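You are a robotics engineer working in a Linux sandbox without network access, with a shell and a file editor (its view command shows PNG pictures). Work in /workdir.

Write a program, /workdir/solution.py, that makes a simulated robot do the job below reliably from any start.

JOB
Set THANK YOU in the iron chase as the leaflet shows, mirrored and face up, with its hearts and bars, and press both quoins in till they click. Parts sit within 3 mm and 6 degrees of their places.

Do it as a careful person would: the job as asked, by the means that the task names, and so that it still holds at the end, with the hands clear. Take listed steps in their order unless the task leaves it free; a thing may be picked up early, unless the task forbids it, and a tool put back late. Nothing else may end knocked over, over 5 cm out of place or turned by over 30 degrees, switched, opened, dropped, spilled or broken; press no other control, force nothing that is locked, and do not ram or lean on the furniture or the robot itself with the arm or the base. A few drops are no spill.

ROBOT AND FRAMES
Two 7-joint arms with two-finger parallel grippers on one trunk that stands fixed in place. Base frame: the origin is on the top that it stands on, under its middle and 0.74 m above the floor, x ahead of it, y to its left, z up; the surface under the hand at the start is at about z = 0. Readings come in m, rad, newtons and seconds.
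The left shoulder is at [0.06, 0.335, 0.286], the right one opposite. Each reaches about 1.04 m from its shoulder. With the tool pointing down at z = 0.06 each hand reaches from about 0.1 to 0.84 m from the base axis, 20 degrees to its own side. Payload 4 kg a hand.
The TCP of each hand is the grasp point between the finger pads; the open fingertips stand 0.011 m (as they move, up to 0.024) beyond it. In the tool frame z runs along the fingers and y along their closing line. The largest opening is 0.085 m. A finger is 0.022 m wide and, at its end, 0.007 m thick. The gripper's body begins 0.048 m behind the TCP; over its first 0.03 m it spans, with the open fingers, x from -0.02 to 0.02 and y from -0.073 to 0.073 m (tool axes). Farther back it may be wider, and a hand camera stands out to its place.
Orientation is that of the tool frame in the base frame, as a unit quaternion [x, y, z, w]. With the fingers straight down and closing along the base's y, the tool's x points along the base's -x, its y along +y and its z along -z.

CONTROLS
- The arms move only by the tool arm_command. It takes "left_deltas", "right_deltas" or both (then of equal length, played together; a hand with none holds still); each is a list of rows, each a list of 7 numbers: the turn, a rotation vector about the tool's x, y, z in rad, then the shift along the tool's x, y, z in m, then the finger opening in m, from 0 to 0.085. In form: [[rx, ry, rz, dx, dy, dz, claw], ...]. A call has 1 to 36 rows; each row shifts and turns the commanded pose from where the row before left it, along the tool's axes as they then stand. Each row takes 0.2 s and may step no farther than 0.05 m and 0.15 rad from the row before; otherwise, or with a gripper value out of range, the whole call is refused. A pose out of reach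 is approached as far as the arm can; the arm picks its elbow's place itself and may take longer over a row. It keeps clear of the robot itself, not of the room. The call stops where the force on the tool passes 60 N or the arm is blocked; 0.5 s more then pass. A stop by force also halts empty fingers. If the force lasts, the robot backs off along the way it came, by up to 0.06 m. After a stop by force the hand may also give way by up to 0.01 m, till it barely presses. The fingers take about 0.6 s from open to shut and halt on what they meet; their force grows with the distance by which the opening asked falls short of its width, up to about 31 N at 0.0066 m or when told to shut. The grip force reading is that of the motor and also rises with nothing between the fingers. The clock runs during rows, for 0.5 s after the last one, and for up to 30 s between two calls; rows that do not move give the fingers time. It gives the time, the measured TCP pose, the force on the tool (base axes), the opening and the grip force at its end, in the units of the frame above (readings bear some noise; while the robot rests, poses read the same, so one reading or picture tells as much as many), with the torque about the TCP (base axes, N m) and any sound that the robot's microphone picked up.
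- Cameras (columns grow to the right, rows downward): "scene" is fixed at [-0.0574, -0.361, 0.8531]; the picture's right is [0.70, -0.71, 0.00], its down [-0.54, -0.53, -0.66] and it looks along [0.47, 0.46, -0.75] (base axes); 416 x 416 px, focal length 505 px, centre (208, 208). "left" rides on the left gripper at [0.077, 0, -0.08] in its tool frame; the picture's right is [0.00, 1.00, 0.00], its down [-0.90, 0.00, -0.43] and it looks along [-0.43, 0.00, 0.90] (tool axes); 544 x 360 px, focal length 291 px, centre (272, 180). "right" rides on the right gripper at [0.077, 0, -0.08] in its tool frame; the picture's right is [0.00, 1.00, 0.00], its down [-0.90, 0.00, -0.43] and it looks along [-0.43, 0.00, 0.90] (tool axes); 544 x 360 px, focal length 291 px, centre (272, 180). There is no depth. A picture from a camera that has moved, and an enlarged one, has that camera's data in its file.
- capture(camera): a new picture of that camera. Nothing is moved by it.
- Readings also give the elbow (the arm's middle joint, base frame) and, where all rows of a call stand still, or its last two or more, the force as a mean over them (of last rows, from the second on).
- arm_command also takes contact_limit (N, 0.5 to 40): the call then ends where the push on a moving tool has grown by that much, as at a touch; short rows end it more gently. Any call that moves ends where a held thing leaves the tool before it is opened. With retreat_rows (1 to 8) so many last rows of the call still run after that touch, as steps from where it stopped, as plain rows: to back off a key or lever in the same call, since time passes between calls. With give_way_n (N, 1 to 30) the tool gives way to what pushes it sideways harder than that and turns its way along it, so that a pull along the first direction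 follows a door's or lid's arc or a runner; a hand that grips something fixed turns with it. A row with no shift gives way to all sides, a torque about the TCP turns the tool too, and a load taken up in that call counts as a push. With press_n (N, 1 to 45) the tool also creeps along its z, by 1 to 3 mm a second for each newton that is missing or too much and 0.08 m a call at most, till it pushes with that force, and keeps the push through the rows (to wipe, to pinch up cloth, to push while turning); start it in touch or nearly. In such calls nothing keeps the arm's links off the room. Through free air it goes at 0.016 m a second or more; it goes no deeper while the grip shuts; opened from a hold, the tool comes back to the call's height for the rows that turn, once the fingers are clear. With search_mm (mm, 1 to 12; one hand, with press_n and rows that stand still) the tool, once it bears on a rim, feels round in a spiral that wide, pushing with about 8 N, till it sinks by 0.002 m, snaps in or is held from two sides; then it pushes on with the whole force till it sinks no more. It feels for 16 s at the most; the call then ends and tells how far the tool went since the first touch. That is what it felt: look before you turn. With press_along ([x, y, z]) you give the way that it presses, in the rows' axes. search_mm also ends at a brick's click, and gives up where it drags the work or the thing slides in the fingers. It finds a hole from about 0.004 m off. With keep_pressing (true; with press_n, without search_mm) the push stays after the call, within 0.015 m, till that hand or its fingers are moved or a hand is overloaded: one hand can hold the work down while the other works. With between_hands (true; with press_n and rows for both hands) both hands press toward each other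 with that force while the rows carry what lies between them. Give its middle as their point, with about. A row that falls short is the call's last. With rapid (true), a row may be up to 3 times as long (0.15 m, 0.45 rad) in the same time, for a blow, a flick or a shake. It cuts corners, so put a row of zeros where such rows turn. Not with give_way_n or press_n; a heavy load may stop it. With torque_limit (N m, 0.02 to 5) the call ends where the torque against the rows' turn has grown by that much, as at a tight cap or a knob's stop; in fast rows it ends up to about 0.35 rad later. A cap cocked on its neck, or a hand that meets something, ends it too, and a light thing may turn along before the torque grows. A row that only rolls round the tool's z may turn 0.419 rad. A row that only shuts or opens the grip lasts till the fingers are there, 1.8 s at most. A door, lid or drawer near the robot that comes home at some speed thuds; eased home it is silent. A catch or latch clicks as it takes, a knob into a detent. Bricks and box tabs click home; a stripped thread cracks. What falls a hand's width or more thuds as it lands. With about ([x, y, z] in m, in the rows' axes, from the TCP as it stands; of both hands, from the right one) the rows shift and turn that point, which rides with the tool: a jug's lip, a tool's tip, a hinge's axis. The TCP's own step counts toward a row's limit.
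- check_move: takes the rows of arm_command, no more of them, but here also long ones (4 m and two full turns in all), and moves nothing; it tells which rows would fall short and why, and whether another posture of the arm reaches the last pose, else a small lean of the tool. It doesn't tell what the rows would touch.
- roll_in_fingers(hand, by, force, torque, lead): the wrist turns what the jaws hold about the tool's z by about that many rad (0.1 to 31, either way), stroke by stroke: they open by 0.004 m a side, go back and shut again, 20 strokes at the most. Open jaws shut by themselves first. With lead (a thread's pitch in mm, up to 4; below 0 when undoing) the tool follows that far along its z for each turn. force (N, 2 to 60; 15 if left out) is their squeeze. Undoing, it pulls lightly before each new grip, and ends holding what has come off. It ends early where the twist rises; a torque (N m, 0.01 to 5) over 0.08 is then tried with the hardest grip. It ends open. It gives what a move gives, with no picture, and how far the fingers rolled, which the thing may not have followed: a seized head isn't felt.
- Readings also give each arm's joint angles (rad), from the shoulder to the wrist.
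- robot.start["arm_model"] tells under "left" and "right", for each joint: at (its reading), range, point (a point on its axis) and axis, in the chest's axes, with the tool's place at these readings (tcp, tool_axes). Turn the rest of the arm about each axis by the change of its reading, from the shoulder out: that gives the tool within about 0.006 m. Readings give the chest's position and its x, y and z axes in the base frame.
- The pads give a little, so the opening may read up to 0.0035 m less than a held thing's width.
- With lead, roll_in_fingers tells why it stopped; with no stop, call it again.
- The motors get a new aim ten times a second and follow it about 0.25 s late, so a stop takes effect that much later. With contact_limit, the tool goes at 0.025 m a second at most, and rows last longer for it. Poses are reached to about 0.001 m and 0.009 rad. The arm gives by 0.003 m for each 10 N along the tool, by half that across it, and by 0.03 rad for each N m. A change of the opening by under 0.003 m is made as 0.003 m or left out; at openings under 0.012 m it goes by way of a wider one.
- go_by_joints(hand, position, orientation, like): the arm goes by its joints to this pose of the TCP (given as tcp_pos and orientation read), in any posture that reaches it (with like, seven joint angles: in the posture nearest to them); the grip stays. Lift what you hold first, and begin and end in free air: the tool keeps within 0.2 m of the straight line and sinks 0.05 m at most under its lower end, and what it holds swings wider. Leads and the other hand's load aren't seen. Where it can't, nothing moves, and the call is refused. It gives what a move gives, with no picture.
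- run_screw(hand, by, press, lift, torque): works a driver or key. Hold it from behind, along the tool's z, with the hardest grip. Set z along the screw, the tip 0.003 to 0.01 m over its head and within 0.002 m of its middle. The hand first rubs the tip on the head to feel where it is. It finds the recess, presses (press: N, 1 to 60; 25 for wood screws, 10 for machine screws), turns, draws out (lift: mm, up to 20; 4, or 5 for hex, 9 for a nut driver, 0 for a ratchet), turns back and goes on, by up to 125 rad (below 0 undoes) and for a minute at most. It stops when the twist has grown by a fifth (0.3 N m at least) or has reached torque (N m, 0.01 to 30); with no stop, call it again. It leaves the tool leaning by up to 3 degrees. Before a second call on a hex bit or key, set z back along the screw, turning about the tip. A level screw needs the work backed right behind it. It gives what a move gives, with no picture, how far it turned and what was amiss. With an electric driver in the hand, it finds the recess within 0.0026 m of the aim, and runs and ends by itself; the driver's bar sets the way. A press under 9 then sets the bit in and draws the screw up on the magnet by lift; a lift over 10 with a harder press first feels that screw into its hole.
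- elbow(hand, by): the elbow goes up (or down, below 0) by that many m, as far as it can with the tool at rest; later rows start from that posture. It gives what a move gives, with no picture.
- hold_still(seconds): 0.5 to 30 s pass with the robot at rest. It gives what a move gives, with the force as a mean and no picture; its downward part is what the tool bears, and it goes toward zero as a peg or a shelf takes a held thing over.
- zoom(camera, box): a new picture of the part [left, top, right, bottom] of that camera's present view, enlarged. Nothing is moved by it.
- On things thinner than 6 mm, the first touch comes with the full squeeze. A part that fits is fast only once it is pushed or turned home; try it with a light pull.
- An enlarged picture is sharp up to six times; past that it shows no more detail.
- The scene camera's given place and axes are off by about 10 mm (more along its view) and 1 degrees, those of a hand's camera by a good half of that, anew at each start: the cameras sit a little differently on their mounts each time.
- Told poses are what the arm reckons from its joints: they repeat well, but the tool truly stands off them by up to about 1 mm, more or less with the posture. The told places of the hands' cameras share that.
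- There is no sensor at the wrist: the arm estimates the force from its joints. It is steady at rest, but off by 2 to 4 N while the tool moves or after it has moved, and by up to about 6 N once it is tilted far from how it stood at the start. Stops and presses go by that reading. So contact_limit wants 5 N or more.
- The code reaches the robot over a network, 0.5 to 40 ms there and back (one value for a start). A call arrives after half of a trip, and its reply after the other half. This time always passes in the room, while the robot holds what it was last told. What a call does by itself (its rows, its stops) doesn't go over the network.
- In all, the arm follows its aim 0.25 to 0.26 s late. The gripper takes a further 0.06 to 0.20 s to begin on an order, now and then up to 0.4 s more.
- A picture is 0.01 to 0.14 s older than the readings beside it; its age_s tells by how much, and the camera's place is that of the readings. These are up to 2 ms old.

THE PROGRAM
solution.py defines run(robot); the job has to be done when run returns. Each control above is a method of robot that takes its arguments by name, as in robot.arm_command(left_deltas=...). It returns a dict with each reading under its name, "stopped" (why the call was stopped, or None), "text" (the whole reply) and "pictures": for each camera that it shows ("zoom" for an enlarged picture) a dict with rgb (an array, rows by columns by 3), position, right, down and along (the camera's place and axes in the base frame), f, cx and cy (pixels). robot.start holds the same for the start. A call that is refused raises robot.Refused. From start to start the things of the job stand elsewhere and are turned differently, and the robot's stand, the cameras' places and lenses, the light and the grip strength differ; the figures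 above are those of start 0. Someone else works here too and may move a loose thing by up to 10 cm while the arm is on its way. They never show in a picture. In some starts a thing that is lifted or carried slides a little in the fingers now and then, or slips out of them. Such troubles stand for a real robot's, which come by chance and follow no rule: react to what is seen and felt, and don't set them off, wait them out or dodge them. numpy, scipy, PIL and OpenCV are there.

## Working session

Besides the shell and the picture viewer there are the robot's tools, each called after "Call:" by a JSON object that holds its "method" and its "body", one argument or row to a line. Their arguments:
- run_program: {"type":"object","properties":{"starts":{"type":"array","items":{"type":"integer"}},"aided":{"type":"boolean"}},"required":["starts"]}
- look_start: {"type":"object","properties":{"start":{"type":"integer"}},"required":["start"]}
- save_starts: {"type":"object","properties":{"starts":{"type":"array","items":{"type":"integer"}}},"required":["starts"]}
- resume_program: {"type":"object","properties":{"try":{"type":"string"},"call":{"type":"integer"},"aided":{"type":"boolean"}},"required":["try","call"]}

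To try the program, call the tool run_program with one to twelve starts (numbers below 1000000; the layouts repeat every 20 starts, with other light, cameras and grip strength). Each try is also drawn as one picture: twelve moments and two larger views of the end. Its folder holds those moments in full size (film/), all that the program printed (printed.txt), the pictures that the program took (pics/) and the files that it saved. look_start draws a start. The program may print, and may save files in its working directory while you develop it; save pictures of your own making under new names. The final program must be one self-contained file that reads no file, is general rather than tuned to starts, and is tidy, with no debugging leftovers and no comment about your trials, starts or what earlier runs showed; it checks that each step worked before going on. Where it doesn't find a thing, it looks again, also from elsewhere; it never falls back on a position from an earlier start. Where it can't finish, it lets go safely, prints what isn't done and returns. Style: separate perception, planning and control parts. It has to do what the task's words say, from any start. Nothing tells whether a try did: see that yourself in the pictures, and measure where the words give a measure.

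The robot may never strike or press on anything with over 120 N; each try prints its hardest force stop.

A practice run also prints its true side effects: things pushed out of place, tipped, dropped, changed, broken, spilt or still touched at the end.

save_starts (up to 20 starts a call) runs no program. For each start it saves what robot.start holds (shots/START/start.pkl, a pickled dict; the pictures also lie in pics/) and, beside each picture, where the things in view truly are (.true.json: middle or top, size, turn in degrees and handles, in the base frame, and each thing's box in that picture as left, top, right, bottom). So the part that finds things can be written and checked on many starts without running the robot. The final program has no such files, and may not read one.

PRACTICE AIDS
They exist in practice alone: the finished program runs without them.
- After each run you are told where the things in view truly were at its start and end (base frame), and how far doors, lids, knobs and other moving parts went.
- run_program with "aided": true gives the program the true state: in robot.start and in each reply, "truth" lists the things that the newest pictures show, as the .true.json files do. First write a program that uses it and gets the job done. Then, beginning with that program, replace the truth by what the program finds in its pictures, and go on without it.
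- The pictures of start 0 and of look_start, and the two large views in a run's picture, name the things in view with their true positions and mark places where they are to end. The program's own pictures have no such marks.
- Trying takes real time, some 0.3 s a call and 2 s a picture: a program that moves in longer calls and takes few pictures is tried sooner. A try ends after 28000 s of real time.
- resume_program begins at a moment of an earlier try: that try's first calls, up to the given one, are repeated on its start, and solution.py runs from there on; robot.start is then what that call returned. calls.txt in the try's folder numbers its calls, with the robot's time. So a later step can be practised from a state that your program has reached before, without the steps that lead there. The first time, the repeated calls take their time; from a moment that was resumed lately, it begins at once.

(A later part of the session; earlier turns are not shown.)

```bash
cd /workdir && ls && wc -l src/* && cat src/g_job.py
```

```text
base.py
build.sh
cal_left.npy
cal_right.npy
cl.py
ctl.py
data.py
dev.py
dims.py
e30.py
e31.py
ed.py
ex1.py
ex2.py
ex3.py
ex4.py
ex5.py
ex6.py
ex7.py
ex8.py
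fitcal.py
glyphs.py
grid.py
ld.py
leaf.py
lg.sh
lib.py
lib_old.py
mont.py
ov.sh
p1.py
p2.py
pics
pr.py
q1.py
refine.py
runs
s1.py
s10.py
s11.py
s12.py
s13.py
s14.py
s15.py
s16.py
s17.py
s18.py
s19.py
s2.py
s20.py
s21.py
s22.py
s23.py
s24.py
s25.py
s26.py
s27.py
s28.py
s29.py
s3.py
s30.py
s31.py
s4.py
s5.py
s6.py
s7.py
s8.py
s9.py
sc.py
shots
solution.py
src
src_old
src_v1
src_v2
src_v3
start0
t1.py
t2.py
t3.py
truth.py
v
   156 src/a_head.py
   163 src/b_model.py
   301 src/c_vision.py
   351 src/d_find.py
   476 src/e_plan.py
   126 src/f_control.py
   458 src/g_job.py
  2031 total


# ================================================================ the job

CARRY_HEIGHT = 0.042            # of a held part's foot: just over everything that lies about
TIGHT, NEAR_ENOUGH = 0.4, 0.75  # shares of the tolerance
TRIES = 16                      # at one step
CALIBRATION = [(1.0, 0.2, 0.1, 0.28), (0.3, 0.1, 0, 0.17), (1.6, 0.4, 0, 0.17), (3.1, 0.1, 0, 0.17), (4.4, 0.2, 0, 0.17),
               (4.2, 0.3, -0.08, 0.28), (2.4, 0.0, -0.1, 0.28)]         # yaw, slant, aim off to the side, distance
SURVEY = [(0.1, -0.21), (0.12, 0.03), (0.32, 0.2), (0.3, -0.02), (0.45, 0.08), (0.4, -0.17)]    # to the side, ahead
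SECOND_SURVEY = [(0.02, -0.13), (0.02, 0.09), (0.24, 0.09), (0.27, 0.25), (0.42, 0.24), (0.5, 0.09), (0.5, -0.08),
                 (0.45, -0.25), (0.34, -0.1), (0.2, -0.13), (0.26, -0.28), (0.08, -0.28)]


class Job:
    def __init__(self, robot):
        self.arms = [Arm(robot, side) for side in ("left", "right")]
        self.scene = Scene([arm.limb.shoulder for arm in self.arms])
        self.arm = self.arms[0]         # the one at work; the other is at rest
        self.refused = robot.Refused
        self.beat = ((side * x, y, lap) for lap in count() for side in (-1, 1) for x, y in SECOND_SURVEY)

    @property
    def clicks(self):
        return sum(arm.clicks for arm in self.arms)

    # ---------------------------------------------------------------- getting about

    def route_to(self, goal, but=None):
        arm, obstacles = self.arm, self.scene.obstacles(but)
        return plan_route(arm.limb, arm.pose, goal, arm.solid, obstacles, CARRYING if arm.held else SWIFT)

    def go(self, goal):
        path = self.route_to(goal)
        if not path:
            raise Trouble("no clear way")
        self.arm.follow(path)

    def use(self, limb):
        """Takes this arm into use, once the other is out of its way."""
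        if limb is not self.arm.limb:
            self.rest()
            self.arm = next(arm for arm in self.arms if arm.limb is limb)
        return self.arm

    def rest(self):
        arm = self.arm
        self.go(arm.limb.rest_pose)
        if arm.wound_up:
            arm.unwind(arm.limb.rest_pose)

    def hands(self):
        """For each limb: where its tool is, and what it costs to change over to it."""
        return {arm.limb: (arm.pose, 0.0 if arm is self.arm else 0.6) for arm in self.arms}

    def face(self, target, distance, yaw=None, slant=0.0, raised=0.0):
        """Points the working arm's camera at the target. Gives whether it could."""
        yaw = lean_and_yaw(self.arm.pose)[1] if yaw is None else yaw
        for tool in islice(viewpoints(self.arm.limb, self.scene, target, distance, yaw, slant, raised), 4):
            path = self.route_to(tool)
            if path and self.arm.can_follow(path):
                self.arm.follow(path)
                return True
        return False

    # ---------------------------------------------------------------- looking round

    def prepare(self):
        """Finds the chase and the leaflet, calibrates both cameras on the chase and takes stock of the parts."""
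        for arm in sorted(self.arms, key=lambda arm: -arm.limb.outward * arm.pose.p[1]):
            arm.move(arm.pose.at_height(max(arm.pose.p[2], arm.limb.rest_pose.p[2])), SWIFT)
            arm.unwind(arm.limb.rest_pose)
        self.find_fixtures()
        for arm in self.arms:
            self.use(arm.limb)
            self.calibrate_camera()
        for arm in self.arms[::-1]:
            self.use(arm.limb)
            for x, y in SURVEY:
                self.scan(self.scene.chase.out([-arm.limb.outward * x, y, 0]), 0.33, arm.limb.outward * np.pi / 2)

    def find_fixtures(self):
        scene, views = self.scene, [arm.first_view for arm in self.arms]
        for x, y in ((0.36, 0.03), (0.42, -0.1), (0.4, 0.12), (0.3, -0.1), (0.45, 0.0), (0.3, 0.05)):
            if self.face(np.array([x, y, 0]), 0.42, np.pi / 2, 0.15):
                views.append(self.arm.look())
                scene.chase = scene.chase or find_chase(views[-1])
                if scene.chase and len(views) > 3:
                    scene.leaflet = find_leaflet(views, scene.chase)
                    if scene.leaflet:
                        return
        raise Trouble("the chase or the leaflet was not found")

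    def calibrate_camera(self):
        arm, scene, views = self.arm, self.scene, []
        for attempt in range(3):
            for yaw, slant, aside, distance in CALIBRATION:
                yaw = arm.limb.outward * (yaw + 0.3 * attempt)
                if self.face(scene.chase.p + spin(yaw) @ [0, aside, 0], distance + 0.02 * attempt, yaw, slant, 0.1):
                    views.append(arm.look())
            arm.camera.white = neutral_colour(views)
            chase = calibrate(arm.camera, views, scene.chase)
            if chase:
                if arm is self.arms[0]:
                    scene.chase = chase
                arm.datum = scene.chase @ chase.inverse()
                return
        raise Trouble(f"the {arm.side} camera could not be calibrated")

    def scan(self, target, distance, yaw):
        """Looks at the table round the target and adds the upright parts that are new. Gives the view, if it got one."""
        scene = self.scene
        if not self.face(target, distance, yaw):
            return None
        wide, close_looks = self.arm.look(), []
        scene.views.append(wide)
        for guess in guess_parts(wide, scene.screens):
            guess = slid_to(guess, wide, np.mean(scene.floors_at(guess.pose.p)))
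            settled = [part for part in scene.parts if part.sure > 0.8 or not part.upright] + [*scene.filled.values()]
            if any(overlap(guess, part) for part in settled):
                continue
            if not guess.kind.face and fit_part(guess, [wide], (4, 2.5, 1.5)).sure < 0.4:
                continue
            close = next((view for view in close_looks if view.share_of(guess.box.grown(6 * MM).corners) == 1), None)
            if not close:
                close_looks.append(close := self.arm.look_at(guess.box, 0.025))
            part = examine(guess, close)
            rivals = [other for other in scene.parts if overlap(part, other)]
            if part.sure > max([SURE] + [rival.sure for rival in rivals]):
                scene.parts = [other for other in scene.parts if other not in rivals] + [part]
        return wide

    def look_all_round(self, part):
        """Slanting views of the part, and of the space over it, from four sides."""
        space = Box(level(*part.pose.p + UP * 0.01), part.kind.size.max() * (1 - UP) + UP * 0.045)
        yaw = lean_and_yaw(self.arm.pose)[1]
        return [self.arm.look_at(space, 0.015) for quarter in range(4)
                if self.face(space.pose.p, 0.19, yaw + quarter * np.pi / 2, 0.7)]

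    def study(self, kind, wide, studied):
        """Takes a closer look at what may be a fallen part of this kind in the wide view. Gives it, if it is one."""
        scene = self.scene
        known, placed = scene.parts + list(scene.filled.values()), [p for p in scene.filled.values() if p.kind is kind]
        fresh = (guess for guess in guess_fallen(kind, wide, scene.screens)
                 if not any(overlap(guess, other) for other in scene.parts + placed + studied))
        for guess in islice(fresh, 3):
            studied.append(guess)
            views = self.look_all_round(guess)
            if len(views) > 2:
                part = see_fallen(guess, wide.pose.p, views, [other.box for other in known])
                if part.sure > SURE and not any(overlap(part, other) for other in known):
                    return part
        return None

    def search(self, kind, places, distance):
        """Looks at places (target, yaw, whether for a fallen part too) till another of the kind turns up. Gives it."""
        scene, known, studied = self.scene, self.scene.parts, []
        for target, yaw, fallen in places:
            if target[1] * self.arm.limb.outward < -0.12:
                self.use(next(arm.limb for arm in self.arms if arm is not self.arm))
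            self.arm.set_fingers(OPEN)
            wide = self.scan(target, distance, yaw)
            found = next((part for part in scene.parts
                          if part.kind is kind and not any(overlap(part, other) for other in known)), None)
            if fallen and wide and (not found or found.sure < 0.8):
                scene.update(found, None)
                found = scene.update(None, self.study(kind, wide, studied) or found)
            if found:
                return found
        return None

    def seek(self, part):
        """Looks for a part round where it was last known to be."""
        here, outward = part.pose.at_height(0).p, self.arm.limb.outward
        offsets = ((0, 0, np.pi / 2), (0, 0.05, np.pi), (-0.04, 0, 0))
        self.scene.doubt_round(part.pose)
        return self.search(part.kind, [(here + [x, y * outward, 0], yaw * outward, True) for x, y, yaw in offsets], 0.24)

    def patrol(self, kind):
        """Goes on with its round of the table in search of a part; from the second lap on, also of one that fell."""
        places = ((self.scene.chase.out([x, y, 0]), np.sign(-x) * np.pi / 2 + 0.8 * lap, lap > 0)
                  for x, y, lap in islice(self.beat, len(SECOND_SURVEY)))
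        return self.search(kind, places, 0.28)

    def look_before_taking(self, part, pick):
        """Brings the hand over the part, seeing it from two sides on the way. Gives the part as it is now."""
        arm, hover, views = self.use(pick.limb), pick.tool.shifted(UP * HOVER), []
        arm.set_fingers(pick.opening)
        asides = [hover.shifted(hover.R[:, 1] * side * 0.055 + UP * 0.015) for side in (1, -1)]
        asides = [pose for pose in asides if arm.limb.slack(pose) > 0
                  and arm.limb.room(pose, arm.solid, self.scene.obstacles()) > 0.01]
        for pose in sorted(asides, key=arm.pose.apart)[:1] + [hover]:
            self.go(pose)
            views.append(arm.look_at(part.box, 0.012))
        seen = locate(part, views, self.scene.floors_at(part.pose.p))
        if seen.sure < SURE:
            self.scene.lose(part)
            raise Trouble("it is not where it was")
        return self.scene.update(part, seen)

    def inspect(self):
        """Looks into the chase and notes how its parts stand. One that two looks don't show is sought nearby."""
        scene, unseen = self.scene, set(self.scene.filled)
        for swing in (0, 1.6):
            if not self.face(scene.chase.p, 0.27, lean_and_yaw(self.arm.pose)[1] + swing, raised=0.22):
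                raise Trouble("no view of the chase")
            view = self.arm.look_at(Box(scene.chase, np.r_[CHASE_INSIDE + 2 * WALL, 0]), 0.004)
            expected = [part.at(scene.home_of(slot, part)) for slot, part in scene.filled.items()]
            for slot, part in zip(list(scene.filled), see_in_chase(expected, view, scene.chase)):
                if slot in unseen and part.sure > 0.5:
                    scene.filled[slot] = part
                    unseen.remove(slot)
            if not unseen:
                return
        for slot in unseen:
            part = scene.filled.pop(slot)
            found = self.seek(part)
            if not found or scene.is_near(slot, found):
                scene.update(found, None)
                scene.filled[slot] = found or replace(part, sure=0.0)

    # ---------------------------------------------------------------- moving parts

    def choose_transfer(self, part, slot):
        """The best transfer for which there is a way, and which the robot itself finds in reach."""
        for plan in plan_transfers(self.hands(), self.scene, part, slot):
            arm, tool = self.use(plan.pick.limb), plan.pick.tool
            held = part.at(tool.inverse() @ part.pose)
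            lifted, over = (part.at(pose).resting_at(CARRY_HEIGHT).pose @ held.pose.inverse()
                            for pose in (part.pose, plan.target))
            approach = self.route_to(tool.shifted(UP * HOVER))
            loaded = Solid.of([*hand_boxes(round(plan.pick.width, 3)), held.box])
            carry = approach and plan_route(arm.limb, lifted, over, loaded, self.scene.obstacles(part), SWIFT)
            if carry and arm.can_follow(approach, [tool, lifted], carry, [plan.target @ held.pose.inverse()]):
                return plan
        self.scene.lose(part)
        raise Trouble("no way to take it")

    def take(self, part, pick):
        arm = self.arm
        arm.set_fingers(pick.opening)
        arm.move(pick.tool.shifted(UP * 0.022))
        if arm.feel(pick.tool, 8.0) > 2.5 * MM:
            self.scene.note_bump(arm.pose, pick.opening)
            raise Trouble("the fingers met something on their way down")
        arm.set_fingers(max(pick.width - 0.012, 0.0))
        if not -2.3 * MM < arm.width - pick.width < 1.5 * MM:
            if not self.scene.update(part, as_felt(part, arm.width)):
                self.scene.lose(part)
            arm.set_fingers(pick.opening)
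            raise Trouble("the grip missed")
        arm.held = part.at(arm.pose.inverse() @ part.pose)
        self.scene.update(part, None)

    def check_hold(self):
        """Makes sure that the part is still held, and measures how it sits in the fingers."""
        arm = self.arm
        if not arm.gripping:
            raise Trouble("it slipped out")
        seen = see_held(arm.load, arm.look_at(arm.load.box, 0.008))
        arm.held = seen.at(arm.pose.inverse() @ seen.pose)

    def tool_for(self, target):
        return target @ self.arm.held.pose.inverse()

    def carry_over(self, target):
        arm = self.arm
        arm.move(arm.pose.shifted(UP * (CARRY_HEIGHT - arm.load.foot)))
        self.go(self.tool_for(arm.held.at(target).resting_at(CARRY_HEIGHT).pose))
        self.check_hold()

    def set_down(self, target):
        """Lowers the held part till it rests, and lets go. A quoin that meets its lane's rim is tried a little aside."""
        arm, across = self.arm, target.R[:, np.argmin(self.arm.held.kind.size[:2])]
        arm.move(self.tool_for(target).shifted(UP * 0.025))
        for shift in (0, 1.3, -1.3, 2.6, -2.6) if arm.held.kind.slotted else (0,):
            place = target.shifted(across * shift * MM)
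            tool = self.tool_for(place)
            if shift:
                arm.follow([arm.pose.shifted(UP * 4 * MM), tool.at_height(arm.pose.p[2] + 4 * MM)])
            if arm.feel(tool.shifted(UP * -4 * MM), 6.0, 7.5 * MM) < 11 * MM:
                return self.let_go(place)
        raise Trouble("it met something on its way down")

    def let_go(self, place):
        arm = self.arm
        if not arm.gripping:
            raise Trouble("it slipped out")
        part, arm.held = self.scene.update(None, arm.held.at(place)), None
        arm.set_fingers(arm.width + 5 * MM)
        arm.move(arm.pose.shifted(UP * max(0.03, part.box.corners[:, 2].max() + 0.04 - arm.pose.p[2])))
        return part

    def fetch(self, part, slot):
        """Goes to the part, sees how it lies now and grips it. Gives that, and the transfer that the grip is for."""
        plan, kind = self.choose_transfer(part, slot), part.kind
        try:
            for _ in range(3):
                part = self.look_before_taking(part, plan.pick)
                if part.kind is not kind:
                    raise Trouble(f"it is the {part.kind.name}")
                plan = self.choose_transfer(part, slot)
                if plan.pick.limb is self.arm.limb and self.arm.pose.angle_to(plan.pick.tool) < 0.25:
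                    break
            self.go(plan.pick.tool.shifted(UP * HOVER))
            self.take(part, plan.pick)
        except Trouble:
            self.scene.failed.append(plan.pick)
            raise
        return part, plan

    def transfer(self, part, slot):
        """Takes the part and sets it down at its slot, or at a free spot. Gives the part if it is now at the slot."""
        part, plan = self.fetch(part, slot)
        try:
            self.carry_over(plan.target)
            part = self.set_down(plan.target)
        except Trouble:
            if self.arm.held and self.arm.gripping:
                self.scene.failed.append(plan.pick)
                self.carry_over(part.pose)
                self.set_down(part.pose)
            raise
        return part if plan.final else None

    def push_home(self, slot):
        """Pushes the slot's part against what lies beyond it and against what lies to its left."""
        arm, scene = self.arm, self.scene
        for axis in method_for(slot.kind).pushes:
            part = scene.filled[slot]
            offset, angle = scene.misfit(slot, part)
            wanted = offset[axis] * (1 - 2 * axis) > 0.8 * MM or angle > TIGHT * ANGLE_TOLERANCE
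            push = wanted and plan_push(arm.limb, arm.pose, scene, part, slot, axis)
            if push:
                above = push.start.at_height(FLOOR + 0.03 + tip_reach(0))
                arm.set_fingers(0.0)
                self.go(above)
                if arm.feel(push.start, 8.0) < 2.5 * MM:
                    arm.feel(push.end, 5.0, 4.5 * MM)
                    scene.filled[slot] = push.moved
                    arm.move(push.start, CAREFUL / 2)
                arm.move(arm.pose.at_height(above.p[2]))

    # ---------------------------------------------------------------- the steps

    def pack(self, newest):
        """Pushes what stands in the chase home and looks, till all is in place. What won't go has to come out again."""
        scene, astray = self.scene, [newest]
        for wished in (TIGHT, TIGHT, NEAR_ENOUGH, NEAR_ENOUGH):
            for slot in astray[::-1]:
                self.push_home(slot)
            self.inspect()
            astray = [slot for slot in FORME
                      if slot in scene.filled and scene.error(slot) > (wished if slot is newest else NEAR_ENOUGH)]
            if not astray:
                return
        for slot in astray:
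            if scene.error(slot) > (1 if slot is newest else 2) and slot not in scene.locked:
                scene.jammed.add(slot)
                scene.update(None, scene.filled.pop(slot))

    def fill(self, slot):
        """One try at filling the slot. Whatever would be in the way in the chase is first laid aside."""
        scene, clicks = self.scene, self.clicks
        while scene.lost:
            self.seek(scene.lost.pop())
        for later in FORME[FORME.index(slot):]:
            if later in scene.filled and later not in scene.locked:
                scene.update(None, scene.filled.pop(later))
        inside = [part for part in scene.parts if scene.over_plate(part.pose.p)]
        if len(inside) > 1 or inside and inside[0].kind is not slot.kind:
            self.transfer(inside[0], None)
            return
        part = inside[0] if inside else scene.best_for(slot) or self.patrol(slot.kind)
        if not part:
            raise Trouble("it was not found")
        if slot.kind.slotted or slot in scene.jammed or not scene.is_near(slot, part):
            part = self.transfer(part, slot)
        if part:
            scene.update(part, None)
            scene.filled[slot] = part
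            if slot.kind.slotted and self.clicks > clicks:
                scene.locked.add(slot)
            self.pack(slot)

    def get_clear(self):
        """Puts down what the hand still holds, or notes where it was lost, and raises the hand over what lies about."""
        arm, height = self.arm, CARRY_HEIGHT + 0.04
        if arm.held and arm.gripping:
            arm.feel(arm.pose.shifted(UP * -(arm.load.foot + 4 * MM)), 6.0)
            self.let_go(arm.load.pose)
        elif arm.held:
            self.scene.lose(arm.load)
            arm.held = None
        if arm.pose.p[2] < height - 5 * MM:
            arm.run(glide(arm.pose, arm.pose.at_height(height), CAREFUL))

    def lock(self, slot):
        """Presses the slot's quoin down with the shut fingertips till it clicks."""
        arm, quoin, clicks = self.arm, self.scene.filled[slot], self.clicks
        middle = quoin.pose.at_height(FLOOR + slot.kind.size[2] + tip_reach(0)).p
        tops = [Pose(middle, tool_axes(self.scene.chase.yaw + quarter * np.pi / 2)) for quarter in range(4)]
        top = min(tops, key=lambda top: 0.2 * arm.pose.angle_to(top) + arm.limb.awkwardness(top)
                  + 10 * (arm.limb.room_down_to(top, 0.0, self.scene.obstacles(quoin)) < MM))
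        arm.set_fingers(0.0)
        self.go(top.shifted(UP * 0.02))
        for force in (22, 30, 38):
            arm.move(top.shifted(UP * 5 * MM))
            arm.feel(top.shifted(UP * -0.02), force, 0.022, 2 * MM)
            if self.clicks > clicks:
                self.scene.locked.add(slot)
                break
        arm.move(top.shifted(UP * 0.03))
        if slot not in self.scene.locked:
            self.pack(slot)

    def steps_left(self):
        """Each step that is still to do, as its slot and the action."""
        return ([(slot, self.fill) for slot in FORME if slot not in self.scene.filled]
                + [(slot, self.lock) for slot in FORME if slot.kind.slotted and slot not in self.scene.locked])

    def attempt(self, action, *arguments):
        """Carries out the action with the hand clear. Gives whether it went without trouble."""
        try:
            self.get_clear()
            action(*arguments)
            return True
        except (Trouble, self.refused) as trouble:
            print(f"{action.__name__} {' '.join(slot.kind.name for slot in arguments)}: {trouble}")
            return False

    def work(self):
        tries = Counter()
        if self.attempt(self.prepare):
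            while self.steps_left() and tries[step := self.steps_left()[0]] < TRIES:
                tries[step] += 1
                self.attempt(step[1], step[0])
            if self.scene.filled:
                self.attempt(self.inspect)
        self.attempt(self.rest) or self.attempt(self.rest)

    def faults(self):
        """What is not as the job wants it."""
        scene = self.scene
        for slot in FORME:
            if slot not in scene.filled:
                yield f"the {slot.kind.name} is not in the chase"
            elif scene.filled[slot].sure < 0.5 or scene.error(slot) > 1:
                yield f"the {slot.kind.name} was not seen at its place"
            elif slot.kind.slotted and slot not in scene.locked:
                yield f"the {slot.kind.name} has not clicked"


def run(robot):
    job = Job(robot)
    job.work()
    faults = list(job.faults())
    print(f"Not done: {'; '.join(faults)}." if faults else "The forme is set and both quoins have clicked.")
```

```bash
cd /workdir && cat src/a_head.py src/b_model.py
```

```text
"""Sets THANK YOU, mirrored, in the iron chase and locks it with both quoins.

The parts of this file: geometry, what is known of the things, perception, planning, control, the job.
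"""
from collections import Counter
from dataclasses import dataclass, replace
from functools import cached_property, lru_cache
from itertools import count, islice, product

import cv2
import numpy as np
from scipy import ndimage
from scipy.optimize import least_squares
from scipy.spatial import ConvexHull
from scipy.spatial.transform import Rotation

# ================================================================ geometry

MM = 0.001
AXES = np.eye(3)
UP = AXES[2]
CORNERS = np.array(list(product((-0.5, 0.5), repeat=3)))
CUBE_TURNS = Rotation.create_group("O").as_matrix().round()         # the 24 ways in which a box can lie


def wrap(angle, period=2 * np.pi):
    return (angle + period / 2) % period - period / 2


def turn(rotvec):
    return Rotation.from_rotvec(rotvec).as_matrix()


def rotvec_of(matrix):
    return Rotation.from_matrix(matrix).as_rotvec()


def spin(yaw):
    c, s = np.cos(yaw), np.sin(yaw)
    return np.array([[c, -s, 0.0], [s, c, 0.0], [0.0, 0.0, 1.0]])


def length(vectors):
    return np.linalg.norm(vectors, axis=-1)


def unit(vectors):
    return vectors / np.maximum(length(vectors), 1e-12)[..., None]


@dataclass(frozen=True, eq=False)
class Pose:
    """A place and a set of axes (the columns of R)."""
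    p: np.ndarray
    R: np.ndarray

    def out(self, local):
        return np.asarray(local) @ self.R.T + self.p

    def into(self, points):
        return (np.asarray(points) - self.p) @ self.R

    def __matmul__(self, other):
        return Pose(self.out(other.p), self.R @ other.R)

    def inverse(self):
        return Pose(-self.p @ self.R, self.R.T)

    def shifted(self, by):
        return Pose(self.p + by, self.R)

    def turned(self, by):
        return Pose(self.p, self.R @ by)

    def at_height(self, z):
        return Pose(np.array([self.p[0], self.p[1], z]), self.R)

    def apart(self, other):
        """The distance between the two, seen from above."""
        return length(self.p[:2] - other.p[:2])

    def angle_to(self, other):
        return length(rotvec_of(self.R.T @ other.R))

    @property
    def yaw(self):
        return float(np.arctan2(self.R[1, 0], self.R[0, 0]))

    @property
    def tilt(self):
        return float(np.arccos(np.clip(self.R[2, 2], -1, 1)))


def level(x, y, z, yaw=0.0):
    return Pose(np.array([x, y, z], float), spin(yaw))


@dataclass(frozen=True, eq=False)
class Box:
    pose: Pose
    size: np.ndarray

    @property
    def corners(self):
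        return self.pose.out(CORNERS * self.size)

    def grown(self, margin):
        return Box(self.pose, self.size + 2 * margin)

    def distance(self, points):
        """How far the points lie outside it; below zero inside."""
        beyond = np.abs(self.pose.into(points)) - self.size / 2
        return length(np.maximum(beyond, 0)) + np.minimum(beyond.max(-1), 0)

    def hides(self, eye, points):
        """Whether it stands between the eye and each point."""
        origin = self.pose.into(eye)
        rays = self.pose.into(points) - origin + 1e-9
        ends = np.array([(side * self.size / 2 - origin) / rays for side in (-1, 1)])
        enter, leave = ends.min(0).max(-1), ends.max(0).min(-1)
        return (enter < leave) & (leave > 0) & (enter < 1)


@dataclass(frozen=True, eq=False)
class Solid:
    """Many boxes as one thing: their middles, axes and half sizes."""
    p: np.ndarray
    R: np.ndarray
    half: np.ndarray

    @classmethod
    def of(cls, boxes):
        return cls(*(np.array(column) for column in zip(*((b.pose.p, b.pose.R, b.size / 2) for b in boxes))))

    def at(self, pose):
        return Solid(pose.out(self.p), pose.R @ self.R, self.half)

    def gap(self, other, enough=0.02):
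        """How far the two are apart at the least (separating axes); zero or less where they meet."""
        offsets = other.p - self.p[:, None]
        beyond = np.abs(np.einsum("ijk,jkl->ijl", offsets, other.R)) - other.half
        i, j = np.nonzero(beyond.max(-1) - length(self.half)[:, None] < enough)
        mine, theirs = self.R[i].transpose(0, 2, 1), other.R[j].transpose(0, 2, 1)
        ways = np.hstack([mine, theirs, unit(np.cross(mine[:, :, None], theirs[:, None])).reshape(-1, 9, 3)])
        apart = (np.abs(ways @ offsets[i, j, :, None]) - np.abs(ways @ self.R[i]) @ self.half[i, :, None]
                 - np.abs(ways @ other.R[j]) @ other.half[j, :, None])
        return float(apart.max(1).min(initial=enough))


def box_between(low, high, frame=level(0, 0, 0)):
    low, high = np.array(low, float), np.array(high, float)
    return Box(frame @ level(*(low + high) / 2), np.abs(high - low))


def rectangle(long, wide):
    return np.array([[1, 1], [-1, 1], [-1, -1], [1, -1]]) * [long / 2, wide / 2]


# ================================================================ what is known of the things
#
# The chase and all parts have the axes of the finished forme as the robot faces it: x to the right, y away, z up.

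FLOOR, TRAY_FLOOR, TRAY_RIM = 8 * MM, 5 * MM, 10 * MM      # above the table; FLOOR is the chase's bed
CHASE_INSIDE, CHASE_PLATE = np.array([138.5, 99.9]) * MM, np.array([216, 149]) * MM
WALL, WALL_HEIGHT = 15 * MM, 12 * MM
RELIEF = 2.3 * MM                                          # of a letter above its block
TOLERANCE, ANGLE_TOLERANCE = 3 * MM, np.radians(6)         # by which a part may miss its place
LEAFLET, LEAFLET_SLOPE = np.array([0.42, 0.297]), np.radians(62)
ROOM = [((-2, 0.34, 0), (2, 1, 1)),                        # round the bolted-down chase: the wall behind it,
        ((-2, -0.14, 0), (-0.55, 0.11, 0.04)), ((-2, -0.14, 0), (-0.65, 1, 0.28)),      # the workplace to its left
        ((0.585, -2, 0), (2, 2, 0.1)), ((0.72, -2, 0), (2, 2, 0.3))]                    # and the table to its right


@dataclass(frozen=True, eq=False)
class Kind:
    name: str
    size: np.ndarray
    material: str
    face: tuple = ()            # outlines of a block's raised letter
    symmetric: bool = True      # the same after half a turn
    slotted: bool = False       # a quoin: a slot in its top, and flanks that taper toward its foot

    @property
    def corners(self):
        corners = CORNERS * self.size
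        if not self.slotted:
            return corners
        foot, taper = corners[::2], 1 - 0.34 * AXES[np.argmin(self.size[:2])]
        return np.vstack([corners[1::2], foot * [1, 1, 0.1], foot * taper])


def type_block(name, width, face, symmetric=False):
    """The face is given as corners in tenths of a millimetre, with a slash before a hole."""
    outlines = [np.array([xy.split(",") for xy in outline.split()], float) * MM / 10 for outline in face.split("/")]
    return Kind(name, np.array([width, 25.4, 21.1]) * MM, "type", tuple(outlines), symmetric)


BLOCKS = {kind.name: kind for kind in (
    type_block("heart", 18.5, "0,-69 15,-50 65,-1 77,21 77,44 67,63 47,75 20,73 0,50 -20,73 -47,75 -67,63 -77,44 "
                              "-77,21 -65,-1 -15,-50"),
    type_block("A", 21.9, "-55,-110 -37,-55 37,-55 55,-110 95,-110 23,110 -23,110 -95,-110 / -25,-18 0,68 25,-18"),
    type_block("E", 17.1, "70,110 -64,110 -64,75 34,75 34,20 -56,20 -56,-16 34,-16 34,-75 -70,-75 -70,-110 70,-110"),
    type_block("H", 20.5, "87,110 45,110 45,23 -45,23 -45,110 -87,110 -87,-110 -45,-110 -45,-16 45,-16 45,-110 "
                          "87,-110"),
    type_block("K", 19.6, "-39,-110 24,-7 45,-28 45,-110 83,-110 83,110 45,110 45,17 -34,110 -76,110 -1,18 -83,-110"),
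    type_block("N", 21.1, "-38,-110 50,52 50,-110 90,-110 90,110 38,110 -50,-52 -50,110 -90,110 -90,-110", True),
    type_block("O", 22.5, "96,21 87,58 68,85 41,104 0,110 -41,104 -68,85 -87,58 -96,21 -96,-21 -87,-58 -68,-85 "
                          "-41,-104 0,-110 41,-104 68,-85 87,-58 96,-21 / 56,-17 49,-45 31,-69 0,-78 -31,-69 -49,-45 "
                          "-56,-17 -56,17 -49,45 -31,69 0,78 31,69 49,45 56,17", True),
    type_block("R", 19.2, "-39,-110 3,-26 43,-26 43,-110 80,-110 80,110 -25,110 -49,100 -63,84 -72,55 -69,24 -60,1 "
                          "-35,-20 -80,-110 / -34,31 -35,51 -27,69 -8,75 43,75 43,11 -10,11 -25,17"),
    type_block("S", 17.5, "43,-102 62,-84 73,-52 40,-46 30,-67 0,-78 -24,-74 -37,-61 -38,-40 -26,-24 35,-5 51,7 63,26 "
                          "64,59 58,83 40,101 -6,110 -40,103 -56,92 -67,57 -36,51 -21,75 9,78 29,67 31,43 14,29 "
                          "-33,14 -59,-1 -72,-28 -72,-58 -63,-85 -47,-101 -22,-110 15,-110", True),
    type_block("T", 18.0, "18,-110 18,75 73,75 73,110 -73,110 -73,75 -18,75 -18,-110"),
    type_block("U", 20.1, "0,-112 36,-105 65,-88 85,-48 85,110 44,110 44,-40 30,-69 0,-78 -30,-69 -44,-40 -44,110 "
                          "-85,110 -85,-48 -65,-88 -36,-105"),
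    type_block("Y", 21.5, "21,-19 92,110 48,110 0,19 -48,110 -92,110 -21,-19 -21,-110 21,-110"))}
LONG_BAR = Kind("long bar", np.array([101.2, 12, 14.8]) * MM, "wood")
SIDE_BAR = Kind("side bar", np.array([11.9, 74.8, 14.8]) * MM, "steel")
BRASS_QUOIN = Kind("brass quoin", np.array([55.6, 22.8, 20]) * MM, "brass", slotted=True)
STEEL_QUOIN = Kind("steel quoin", np.array([22.8, 39.8, 20]) * MM, "steel", slotted=True)
FURNITURE = (LONG_BAR, SIDE_BAR, BRASS_QUOIN, STEEL_QUOIN)


@dataclass(frozen=True, eq=False)
class Part:
    """A part, the pose of its body's middle, and how surely it was seen there (0 to 1)."""
    kind: Kind
    pose: Pose
    sure: float = 1.0

    @property
    def box(self):
        relief = RELIEF if self.kind.face else 0.0
        return Box(self.pose @ level(0, 0, relief / 2), self.kind.size + UP * relief)

    @property
    def foot(self):
        return self.box.corners[:, 2].min()

    @property
    def upright(self):
        return self.pose.tilt < 0.06

    def at(self, pose):
        return replace(self, pose=pose)

    def levelled(self):
        """Truly upright, if it is nearly so."""
        return self.at(level(*self.pose.p, self.pose.yaw)) if self.upright else self

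    def resting_at(self, height):
        return self.at(self.pose.shifted(UP * (height - self.foot)))


@dataclass(frozen=True, eq=False)
class Slot:
    """Where a part belongs in the chase."""
    kind: Kind
    pose: Pose


def lay_out_forme():
    """The slots in the order of the leaflet's steps, packed into the far left corner."""
    slots = []
    left, far = CHASE_INSIDE * [-0.5, 0.5]

    def put(kind, x, y):
        slots.append(Slot(kind, level(x + kind.size[0] / 2, y - kind.size[1] / 2, kind.size[2] / 2)))

    y = far
    for row in (("K", "N", "A", "H", "T"), ("heart", "U", "O", "Y", "heart")):
        for kind, x in zip(map(BLOCKS.get, row), np.cumsum([left] + [BLOCKS[name].size[0] for name in row])):
            put(kind, x, y)
        y -= BLOCKS["K"].size[1]
        put(LONG_BAR, left, y)
        y -= LONG_BAR.size[1]
    x = left + LONG_BAR.size[0]
    put(SIDE_BAR, x, far)
    x += SIDE_BAR.size[0]
    put(BRASS_QUOIN, left + 51.4 * MM - BRASS_QUOIN.size[0] / 2, (y - far + BRASS_QUOIN.size[1]) / 2)
    put(STEEL_QUOIN, (x - left - STEEL_QUOIN.size[0]) / 2, far - 38 * MM + STEEL_QUOIN.size[1] / 2)
    return slots


FORME = lay_out_forme()

# The hand, in the tool's axes.
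OPEN = 0.085
PAD, TIP, FINGER = 22 * MM, 6.4 * MM, 12.2 * MM     # a finger's width; its thickness at the tip and farther up
TIP_LENGTH = 6.5 * MM
WRIST = 0.31                                        # from the TCP back to the wrist's bend
LENS_TILT = np.arcsin(0.43)
LENS = Pose(np.array([0.077, 0.0, -0.08]), turn([0, -LENS_TILT, 0]) @ spin(np.pi / 2))


def tip_reach(opening):
    """How far the fingertips stand beyond the TCP."""
    return float(np.interp(opening, [0.025, 0.04, 0.06, 0.085], [0.024, 0.0225, 0.019, 0.011]))


def finger_boxes(opening):
    tip, inner = tip_reach(opening), opening / 2
    return [box_between((-PAD / 2, side * inner, tip - back), (PAD / 2, side * (inner + thick), tip - front))
            for side in (-1, 1) for thick, front, back in ((TIP, 0, TIP_LENGTH), (FINGER, TIP_LENGTH, 0.04))]


def linkage_boxes(opening):
    inner, wide = opening / 2, 0.052 + opening / 4
    return [box for side in (-1, 1) for box in (
        box_between((-0.014, side * inner, -0.04), (0.014, side * (inner + 0.03), tip_reach(opening) - 0.04)),
        box_between((-0.02, side * inner, -0.08), (0.02, side * wide, -0.04)))]


HAND_BODY = [box_between((-0.03, -0.04, -0.08), (0.03, 0.04, -0.05)),
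             box_between((-0.043, -0.043, -WRIST), (0.043, 0.043, -0.08)),
             box_between((0.043, -0.025, -0.11), (0.097, 0.025, -0.075)),
             box_between((0.043, -0.048, -0.185), (0.09, 0.048, -0.145))]
```

```bash
cd /workdir && cat src/c_vision.py
```

```text
# ================================================================ perception: pictures and edges

BRIGHT, YELLOW, RED = np.array([[0.5, 0.5, 0], [0, 1, -1], [1, -1, 0]], np.float32)     # weights of R, G and B
SHIFT_AND_YAW, WITH_HEIGHT, ALL_WAYS = np.eye(6)[[0, 1, 5]], np.eye(6)[[0, 1, 2, 5]], np.eye(6)


class Camera:
    """What has been learnt about a hand's camera: how it truly sits, and its colour cast."""

    def __init__(self):
        self.mount = level(0, 0, 0)
        self.white = np.ones(3, np.float32)


class View:
    """One picture with the geometry to go between its pixels and the base frame."""

    def __init__(self, picture, camera, tool, opening, datum=level(0, 0, 0)):
        u, _, vt = np.linalg.svd(np.array([picture["right"], picture["down"], picture["along"]]).T)
        self.told = datum @ Pose(np.array(picture["position"], float), u @ vt)
        self.camera, self.tool, self.opening, self.raw = camera, tool, opening, picture["rgb"]
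        self.f, self.centre = picture["f"], np.array([picture["cx"], picture["cy"]])
        self.size, self.copies = np.array(self.raw.shape[1::-1]), {}

    @property
    def pose(self):
        return self.told @ self.camera.mount

    def blurred(self, sigma):
        sigma = max(round(sigma * 2) / 2, 0.6)
        if sigma not in self.copies:
            self.copies[sigma] = cv2.GaussianBlur(self.raw.astype(np.float32), (0, 0), sigma)
        return self.copies[sigma]

    @cached_property
    def clear(self):
        """The pixels that the hand's own fingers leave free."""
        mask = np.ones(self.raw.shape[:2], np.uint8)
        for box in finger_boxes(self.opening) + linkage_boxes(self.opening):
            hull = cv2.convexHull(self.project(self.tool.out(box.corners)).astype(np.int32))
            cv2.fillConvexPoly(mask, hull, 0)
        return mask > 0

    def project(self, points, pose=None):
        local = (pose or self.pose).into(points)
        return local[..., :2] / np.maximum(local[..., 2:], MM) * self.f + self.centre

    def pixel_size(self, points):
        return np.maximum(self.pose.into(points)[..., 2], MM) / self.f

    def shows(self, pixels, margin=2):
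        within = np.all((pixels > margin) & (pixels < self.size - margin), axis=-1)
        at = np.clip(pixels, 0, self.size - 1).astype(int)
        return within & self.clear[at[..., 1], at[..., 0]]

    def share_of(self, points):
        return float(self.shows(self.project(points)).mean())

    def colours_at(self, pixels, sigma=0.0):
        """White-balanced colours at a two-dimensional array of pixel positions."""
        at = np.clip(pixels - 0.5, -1e4, 1e4).astype(np.float32)
        colours = cv2.remap(self.blurred(sigma), at[..., 0], at[..., 1], cv2.INTER_CUBIC, None, cv2.BORDER_REPLICATE)
        return np.maximum(colours, 0) / self.camera.white

    def plan(self, frame, half, cell):
        """The picture laid flat on the frame's x-y plane (x along columns, y along rows), and where it is valid."""
        nx, ny = (int(round(h / cell)) for h in half)
        grid = np.zeros((2 * ny + 1, 2 * nx + 1, 3))
        grid[..., 0], grid[..., 1] = np.meshgrid(np.arange(-nx, nx + 1), np.arange(-ny, ny + 1))
        pixels = self.project(frame.out(grid * cell))
        return self.colours_at(pixels, 0.4 * cell / self.pixel_size(frame.p)), self.shows(pixels)

    def ground(self, pixel, height):
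        """The point at that height which the pixel shows."""
        ray = self.pose.R @ np.r_[(pixel - self.centre) / self.f, 1]
        return self.pose.p + ray * (height - self.pose.p[2]) / min(ray[2], -0.2)


def neutral_colour(views):
    """The colour that the grey table takes in these views, scaled to a mean of one."""
    pixels = np.vstack([v.raw[::4, ::4][v.clear[::4, ::4]] for v in views]) + 1.0
    pixels = pixels[pixels.mean(1) > np.percentile(pixels.mean(1), 20)]
    return np.median(pixels / pixels.mean(1, keepdims=True), axis=0).astype(np.float32)


def box_means(image, size, cell):
    """For every pixel, the image's mean over a box of this size (m) round it."""
    return cv2.blur(image, tuple(2 * int(s / cell / 2) + 1 for s in size))


def at_offset(image, offset, cell):
    """For every pixel, the image's value this far (m) from it."""
    return np.roll(image, [-int(round(o / cell)) for o in offset], axis=(1, 0))


def peaks(scores, least, spacing):
    """The (row, column) of the local maxima over that score, the highest first."""
    found = np.argwhere((scores == ndimage.maximum_filter(scores, spacing)) & (scores > least))
    return found[np.argsort(-scores[tuple(found.T)])]


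class Edges:
    """Points on a thing's edges, each with its edge's number and direction and the way out across it.

    The tone is the colour that grows across an edge on the way out; without one, any change counts.
    """

    def __init__(self, segments, tone, spacing=1.5 * MM):
        rows = [(start + (end - start) * share, unit(end - start), outward, side)
                for side, (start, end, outward) in enumerate(segments)
                for share in np.linspace(0, 1, max(int(length(end - start) / spacing), 2) + 1)[1:-1]]
        self.points, self.along, self.outward, self.sides = map(np.array, zip(*rows))
        self.tone = tone

    def seen_from(self, eye):
        """Where the points lie for an eye at this place (in the thing's axes), and which of them it sees."""
        return self.points, np.ones(len(self.points), bool)


class Prism(Edges):
    """Upright walls on closed outlines, whose inside lies to their left.

    A dark prism shows only as a silhouette, so its foot is seen where a wall faces the eye.
    """

    def __init__(self, outlines, top, tone, dark_down_to=None, spacing=1.5 * MM):
        rims = [np.c_[outline, np.full(len(outline), top)] for outline in outlines]
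        super().__init__([(a, b, np.cross(unit(b - a), UP)) for rim in rims for a, b in zip(rim, np.roll(rim, -1, axis=0))],
                         tone, spacing)
        self.top, self.depth = top, 0.0 if dark_down_to is None else top - dark_down_to

    def seen_from(self, eye):
        facing = np.sum((eye - self.points) * self.outward, axis=1) > 0
        return self.points - np.outer(facing, UP * self.depth), np.full(len(facing), eye[2] > self.top)


@dataclass
class Trace:
    """A prism's points and the edges found for them in one view."""
    view: View
    prism: Prism
    points: np.ndarray
    pixels: np.ndarray
    normals: np.ndarray
    pixel_size: np.ndarray
    seen: np.ndarray
    weights: np.ndarray

    def errors(self, pose, eye=None):
        """How far the points lie off their edges, in mm."""
        off = self.view.project(pose.out(self.points), eye) - self.pixels
        return np.sum(off * self.normals, axis=1) * self.pixel_size / MM

    def hits(self, pose):
        return self.weights * np.exp(-(self.errors(pose) / (0.45 + 0.4 * self.pixel_size / MM)) ** 2)


def trace_edges(view, prism, pose, reach, screens=()):
    """Seeks each of the prism's edges in the view, within reach (m) of where the pose puts it."""
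    points, seen = prism.seen_from(pose.into(view.pose.p))
    placed = pose.out(points)
    pixels, pixel_size = view.project(placed), view.pixel_size(placed)
    normals = unit(view.project(placed + MM * prism.along @ pose.R.T) - pixels)[:, ::-1] * [1, -1]
    normals *= np.sign(np.sum((view.project(placed + MM * prism.outward @ pose.R.T) - pixels) * normals, 1))[:, None]
    grain = max(0.3 * MM / np.median(pixel_size), 1.0)
    span = float(np.clip(reach / np.median(pixel_size), 2 * grain, 60))
    steps, stride = np.linspace(-span, span, 2 * int(1.5 * span / grain) + 3, retstep=True)
    colours = view.colours_at(pixels[:, None] + normals[:, None] * steps[:, None], 0.6 * grain)
    slope = np.gradient(colours, stride / grain, axis=1) / (colours.mean((1, 2), keepdims=True) + 30)
    slope = np.sqrt(np.mean(slope ** 2, axis=2)) if prism.tone is None else slope @ prism.tone
    best = np.clip(np.argmax(slope * np.exp(-0.7 * (steps / span) ** 2), axis=1), 1, len(steps) - 2)
    before, peak, after = (slope[np.arange(len(best)), best + k] for k in (-1, 0, 1))
    nudge = (before - after) / np.minimum(2 * (before - 2 * peak + after), -1e-9)
    seen = seen & view.shows(pixels, 1 + span)
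    for screen in screens:
        seen &= ~screen.hides(view.pose.p, placed)
    offset = steps[best] + stride * np.clip(nudge, -1.5, 1.5)
    weights = np.clip(peak / 0.03, 0, 1) * (np.abs(nudge) < 1.5) * seen
    return Trace(view, prism, points, pixels + normals * offset[:, None], normals, pixel_size, seen, weights)


def nudged(pose, change):
    """The pose shifted by change[:3] (mm) and turned by change[3:] (0.02 rad), both in the base's axes."""
    return Pose(pose.p + MM * change[:3], turn(0.02 * change[3:]) @ pose.R)


def fit_edges(views, prisms, pose, reaches, ways=SHIFT_AND_YAW, screens=()):
    """Moves the pose, in the given ways, till the prisms' edges lie on those of the views. Gives it and the traces."""
    for reach in reaches:
        traces = [trace_edges(view, prism, pose, reach * MM, screens) for view in views for prism in prisms]
        weights = np.concatenate([t.weights / (0.5 + t.pixel_size / MM) for t in traces]) ** 2
        errors, *others = (np.concatenate([t.errors(moved) for t in traces])
                           for moved in [pose] + [nudged(pose, way) for way in ways])
        slopes, change = (np.array(others) - errors).T, np.zeros(len(ways))
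        for _ in range(6):
            trusted = slopes.T * weights / (1 + ((errors + slopes @ change) / (0.3 * reach)) ** 2)
            change = np.linalg.solve(trusted @ slopes + 0.02 * np.eye(len(ways)), -trusted @ errors)
        pose = nudged(pose, change @ ways)
    return pose, traces


def support(traces, pose, side=None):
    """The share of the points in view (all, or those of one side) that lie on a clear edge; a half if none is."""
    hits = np.concatenate([t.hits(pose)[t.seen & ((t.prism.sides == side) | (side is None))] for t in traces])
    return float((hits.sum() + 0.5) / (len(hits) + 1))


# ================================================================ perception: the chase, the cameras, the leaflet

CHASE_FRAME = Prism((rectangle(*(CHASE_INSIDE + 2 * WALL)), rectangle(*CHASE_INSIDE)[::-1]), WALL_HEIGHT, BRIGHT,
                    dark_down_to=0.0, spacing=6 * MM)
LEAFLET_SHEET = Prism((rectangle(*LEAFLET),), 0.0, -BRIGHT, spacing=25 * MM)
FACING_ROBOT = -np.pi / 2


def chase_scores(view, frame, half, cell):
    """For each place in the frame's plane: how much darker a chase's walls are there than what borders them."""
    colours, valid = view.plan(frame, half, cell)
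    flat = np.log(colours.mean(2) + 8)
    scores = np.zeros_like(flat)
    for axis in (0, 1):
        order = slice(None, None, 1 - 2 * axis)
        means = box_means(flat, (7 * MM, 25 * MM)[order], cell)
        for side, run in product((-1, 1), np.array([-0.38, 0.0, 0.38]) * CHASE_INSIDE[1 - axis]):
            wall, inner, outer = (at_offset(means, (side * (CHASE_INSIDE[axis] / 2 + off), run)[order], cell)
                                  for off in (WALL / 2, -9 * MM, WALL + 8 * MM))
            contrast = np.minimum(inner, outer + 0.2) - wall
            seen = at_offset(valid, (side * (CHASE_INSIDE[axis] / 2 + WALL), run)[order], cell)
            scores += np.sign(contrast) * np.sqrt(np.abs(contrast)) * seen
    return scores


def match_chase(view, around, half, yaws, cell=2 * MM):
    """The best place for the chase in one view, within half (m) of a pose."""
    best, found = -np.inf, around
    for yaw in yaws:
        frame = level(*around.p[:2], FLOOR + WALL_HEIGHT, around.yaw + yaw)
        rim = int(0.1 / cell)
        scores = cv2.GaussianBlur(chase_scores(view, frame, (half + 0.1, half + 0.1), cell), (0, 0), 1.5)
        scores = scores[rim:-rim, rim:-rim]
        row, column = np.unravel_index(scores.argmax(), scores.shape)
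        if scores.max() > best:
            place = frame.out(np.r_[(np.array([column, row]) - len(scores) // 2) * cell, 0])
            best, found = scores.max(), level(*place[:2], FLOOR, frame.yaw)
    return found


def find_chase(view):
    """The chase as this one view shows it, or None."""
    ahead = level(*view.ground(view.centre, FLOOR), FACING_ROBOT)
    rough = match_chase(view, ahead, 0.3, np.radians(np.arange(-48, 49, 6)), 3 * MM)
    pose, traces = fit_edges([view], [CHASE_FRAME], rough, (7, 5, 3, 1.5, 1), WITH_HEIGHT)
    found = support(traces, pose) * traces[0].seen.mean() > 0.6 and abs(pose.p[2] - FLOOR) < 0.025
    return pose.at_height(FLOOR) if found else None


def calibrate(camera, views, chase):
    """Finds the camera's mount and the chase together, from views of it from several sides. Gives the chase."""
    traces = []
    for view in views:
        rough = match_chase(view, chase, 0.03, [0.0])
        pose, (trace,) = fit_edges([view], [CHASE_FRAME], rough, (6, 4, 2.5, 1.5), WITH_HEIGHT)
        if support([trace], pose) > 0.5 and trace.seen.mean() > 0.6:
            traces.append(trace)
    if len(traces) < 4:
        return None
    for reach in (1.5, 0.8, 0.8):
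        def moved(change):
            mount = camera.mount @ Pose(MM * change[:3], turn(0.005 * change[3:6]))
            return mount, nudged(chase, change[6:] @ SHIFT_AND_YAW)

        def errors(change):
            mount, pose = moved(change)
            return np.concatenate([t.errors(pose, t.view.told @ mount) * t.weights for t in traces])
        camera.mount, chase = moved(least_squares(errors, np.zeros(9), loss="soft_l1", f_scale=0.3).x)
        traces = [trace_edges(view, CHASE_FRAME, chase, reach * MM) for view in views]
    return chase if support(traces, chase) > 0.6 else None


def leaflet_at(foot):
    """The pose of the leaflet's sheet when the middle of its lower edge lies there."""
    return foot.turned(turn([LEAFLET_SLOPE, 0, 0])) @ level(0, LEAFLET[1] / 2, 0)


def find_leaflet(views, chase):
    """The pose of the leaflet's sheet, which stands somewhere behind the chase; or None."""
    places = chase.at_height(0).out([(x, y, 0) for x in np.arange(-0.3, 0.3, 0.012) for y in np.arange(0.05, 0.4, 0.01)])
    best, rough = -np.inf, None
    for yaw in chase.yaw + np.radians(np.arange(-20, 21, 4)):
        sheet, scores = leaflet_at(level(0, 0, 0, yaw)), np.zeros(len(places))
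        for view in views:
            inner, outer = (view.project(places[:, None] + sheet.out(LEAFLET_SHEET.points + off * LEAFLET_SHEET.outward))
                            for off in (-0.008, 0.014))
            contrast = np.log((view.colours_at(inner).mean(2) + 8) / (view.colours_at(outer).mean(2) + 8))
            scores += np.sum(np.clip(contrast, -0.3, 0.3) * view.shows(inner) * view.shows(outer), axis=1)
        if scores.max() > best:
            best, rough = scores.max(), sheet.shifted(places[scores.argmax()])
    pose, traces = fit_edges(views, [LEAFLET_SHEET], rough, (15, 10, 6, 4))
    return pose if sum(t.hits(pose).sum() for t in traces) > 15 else None
```

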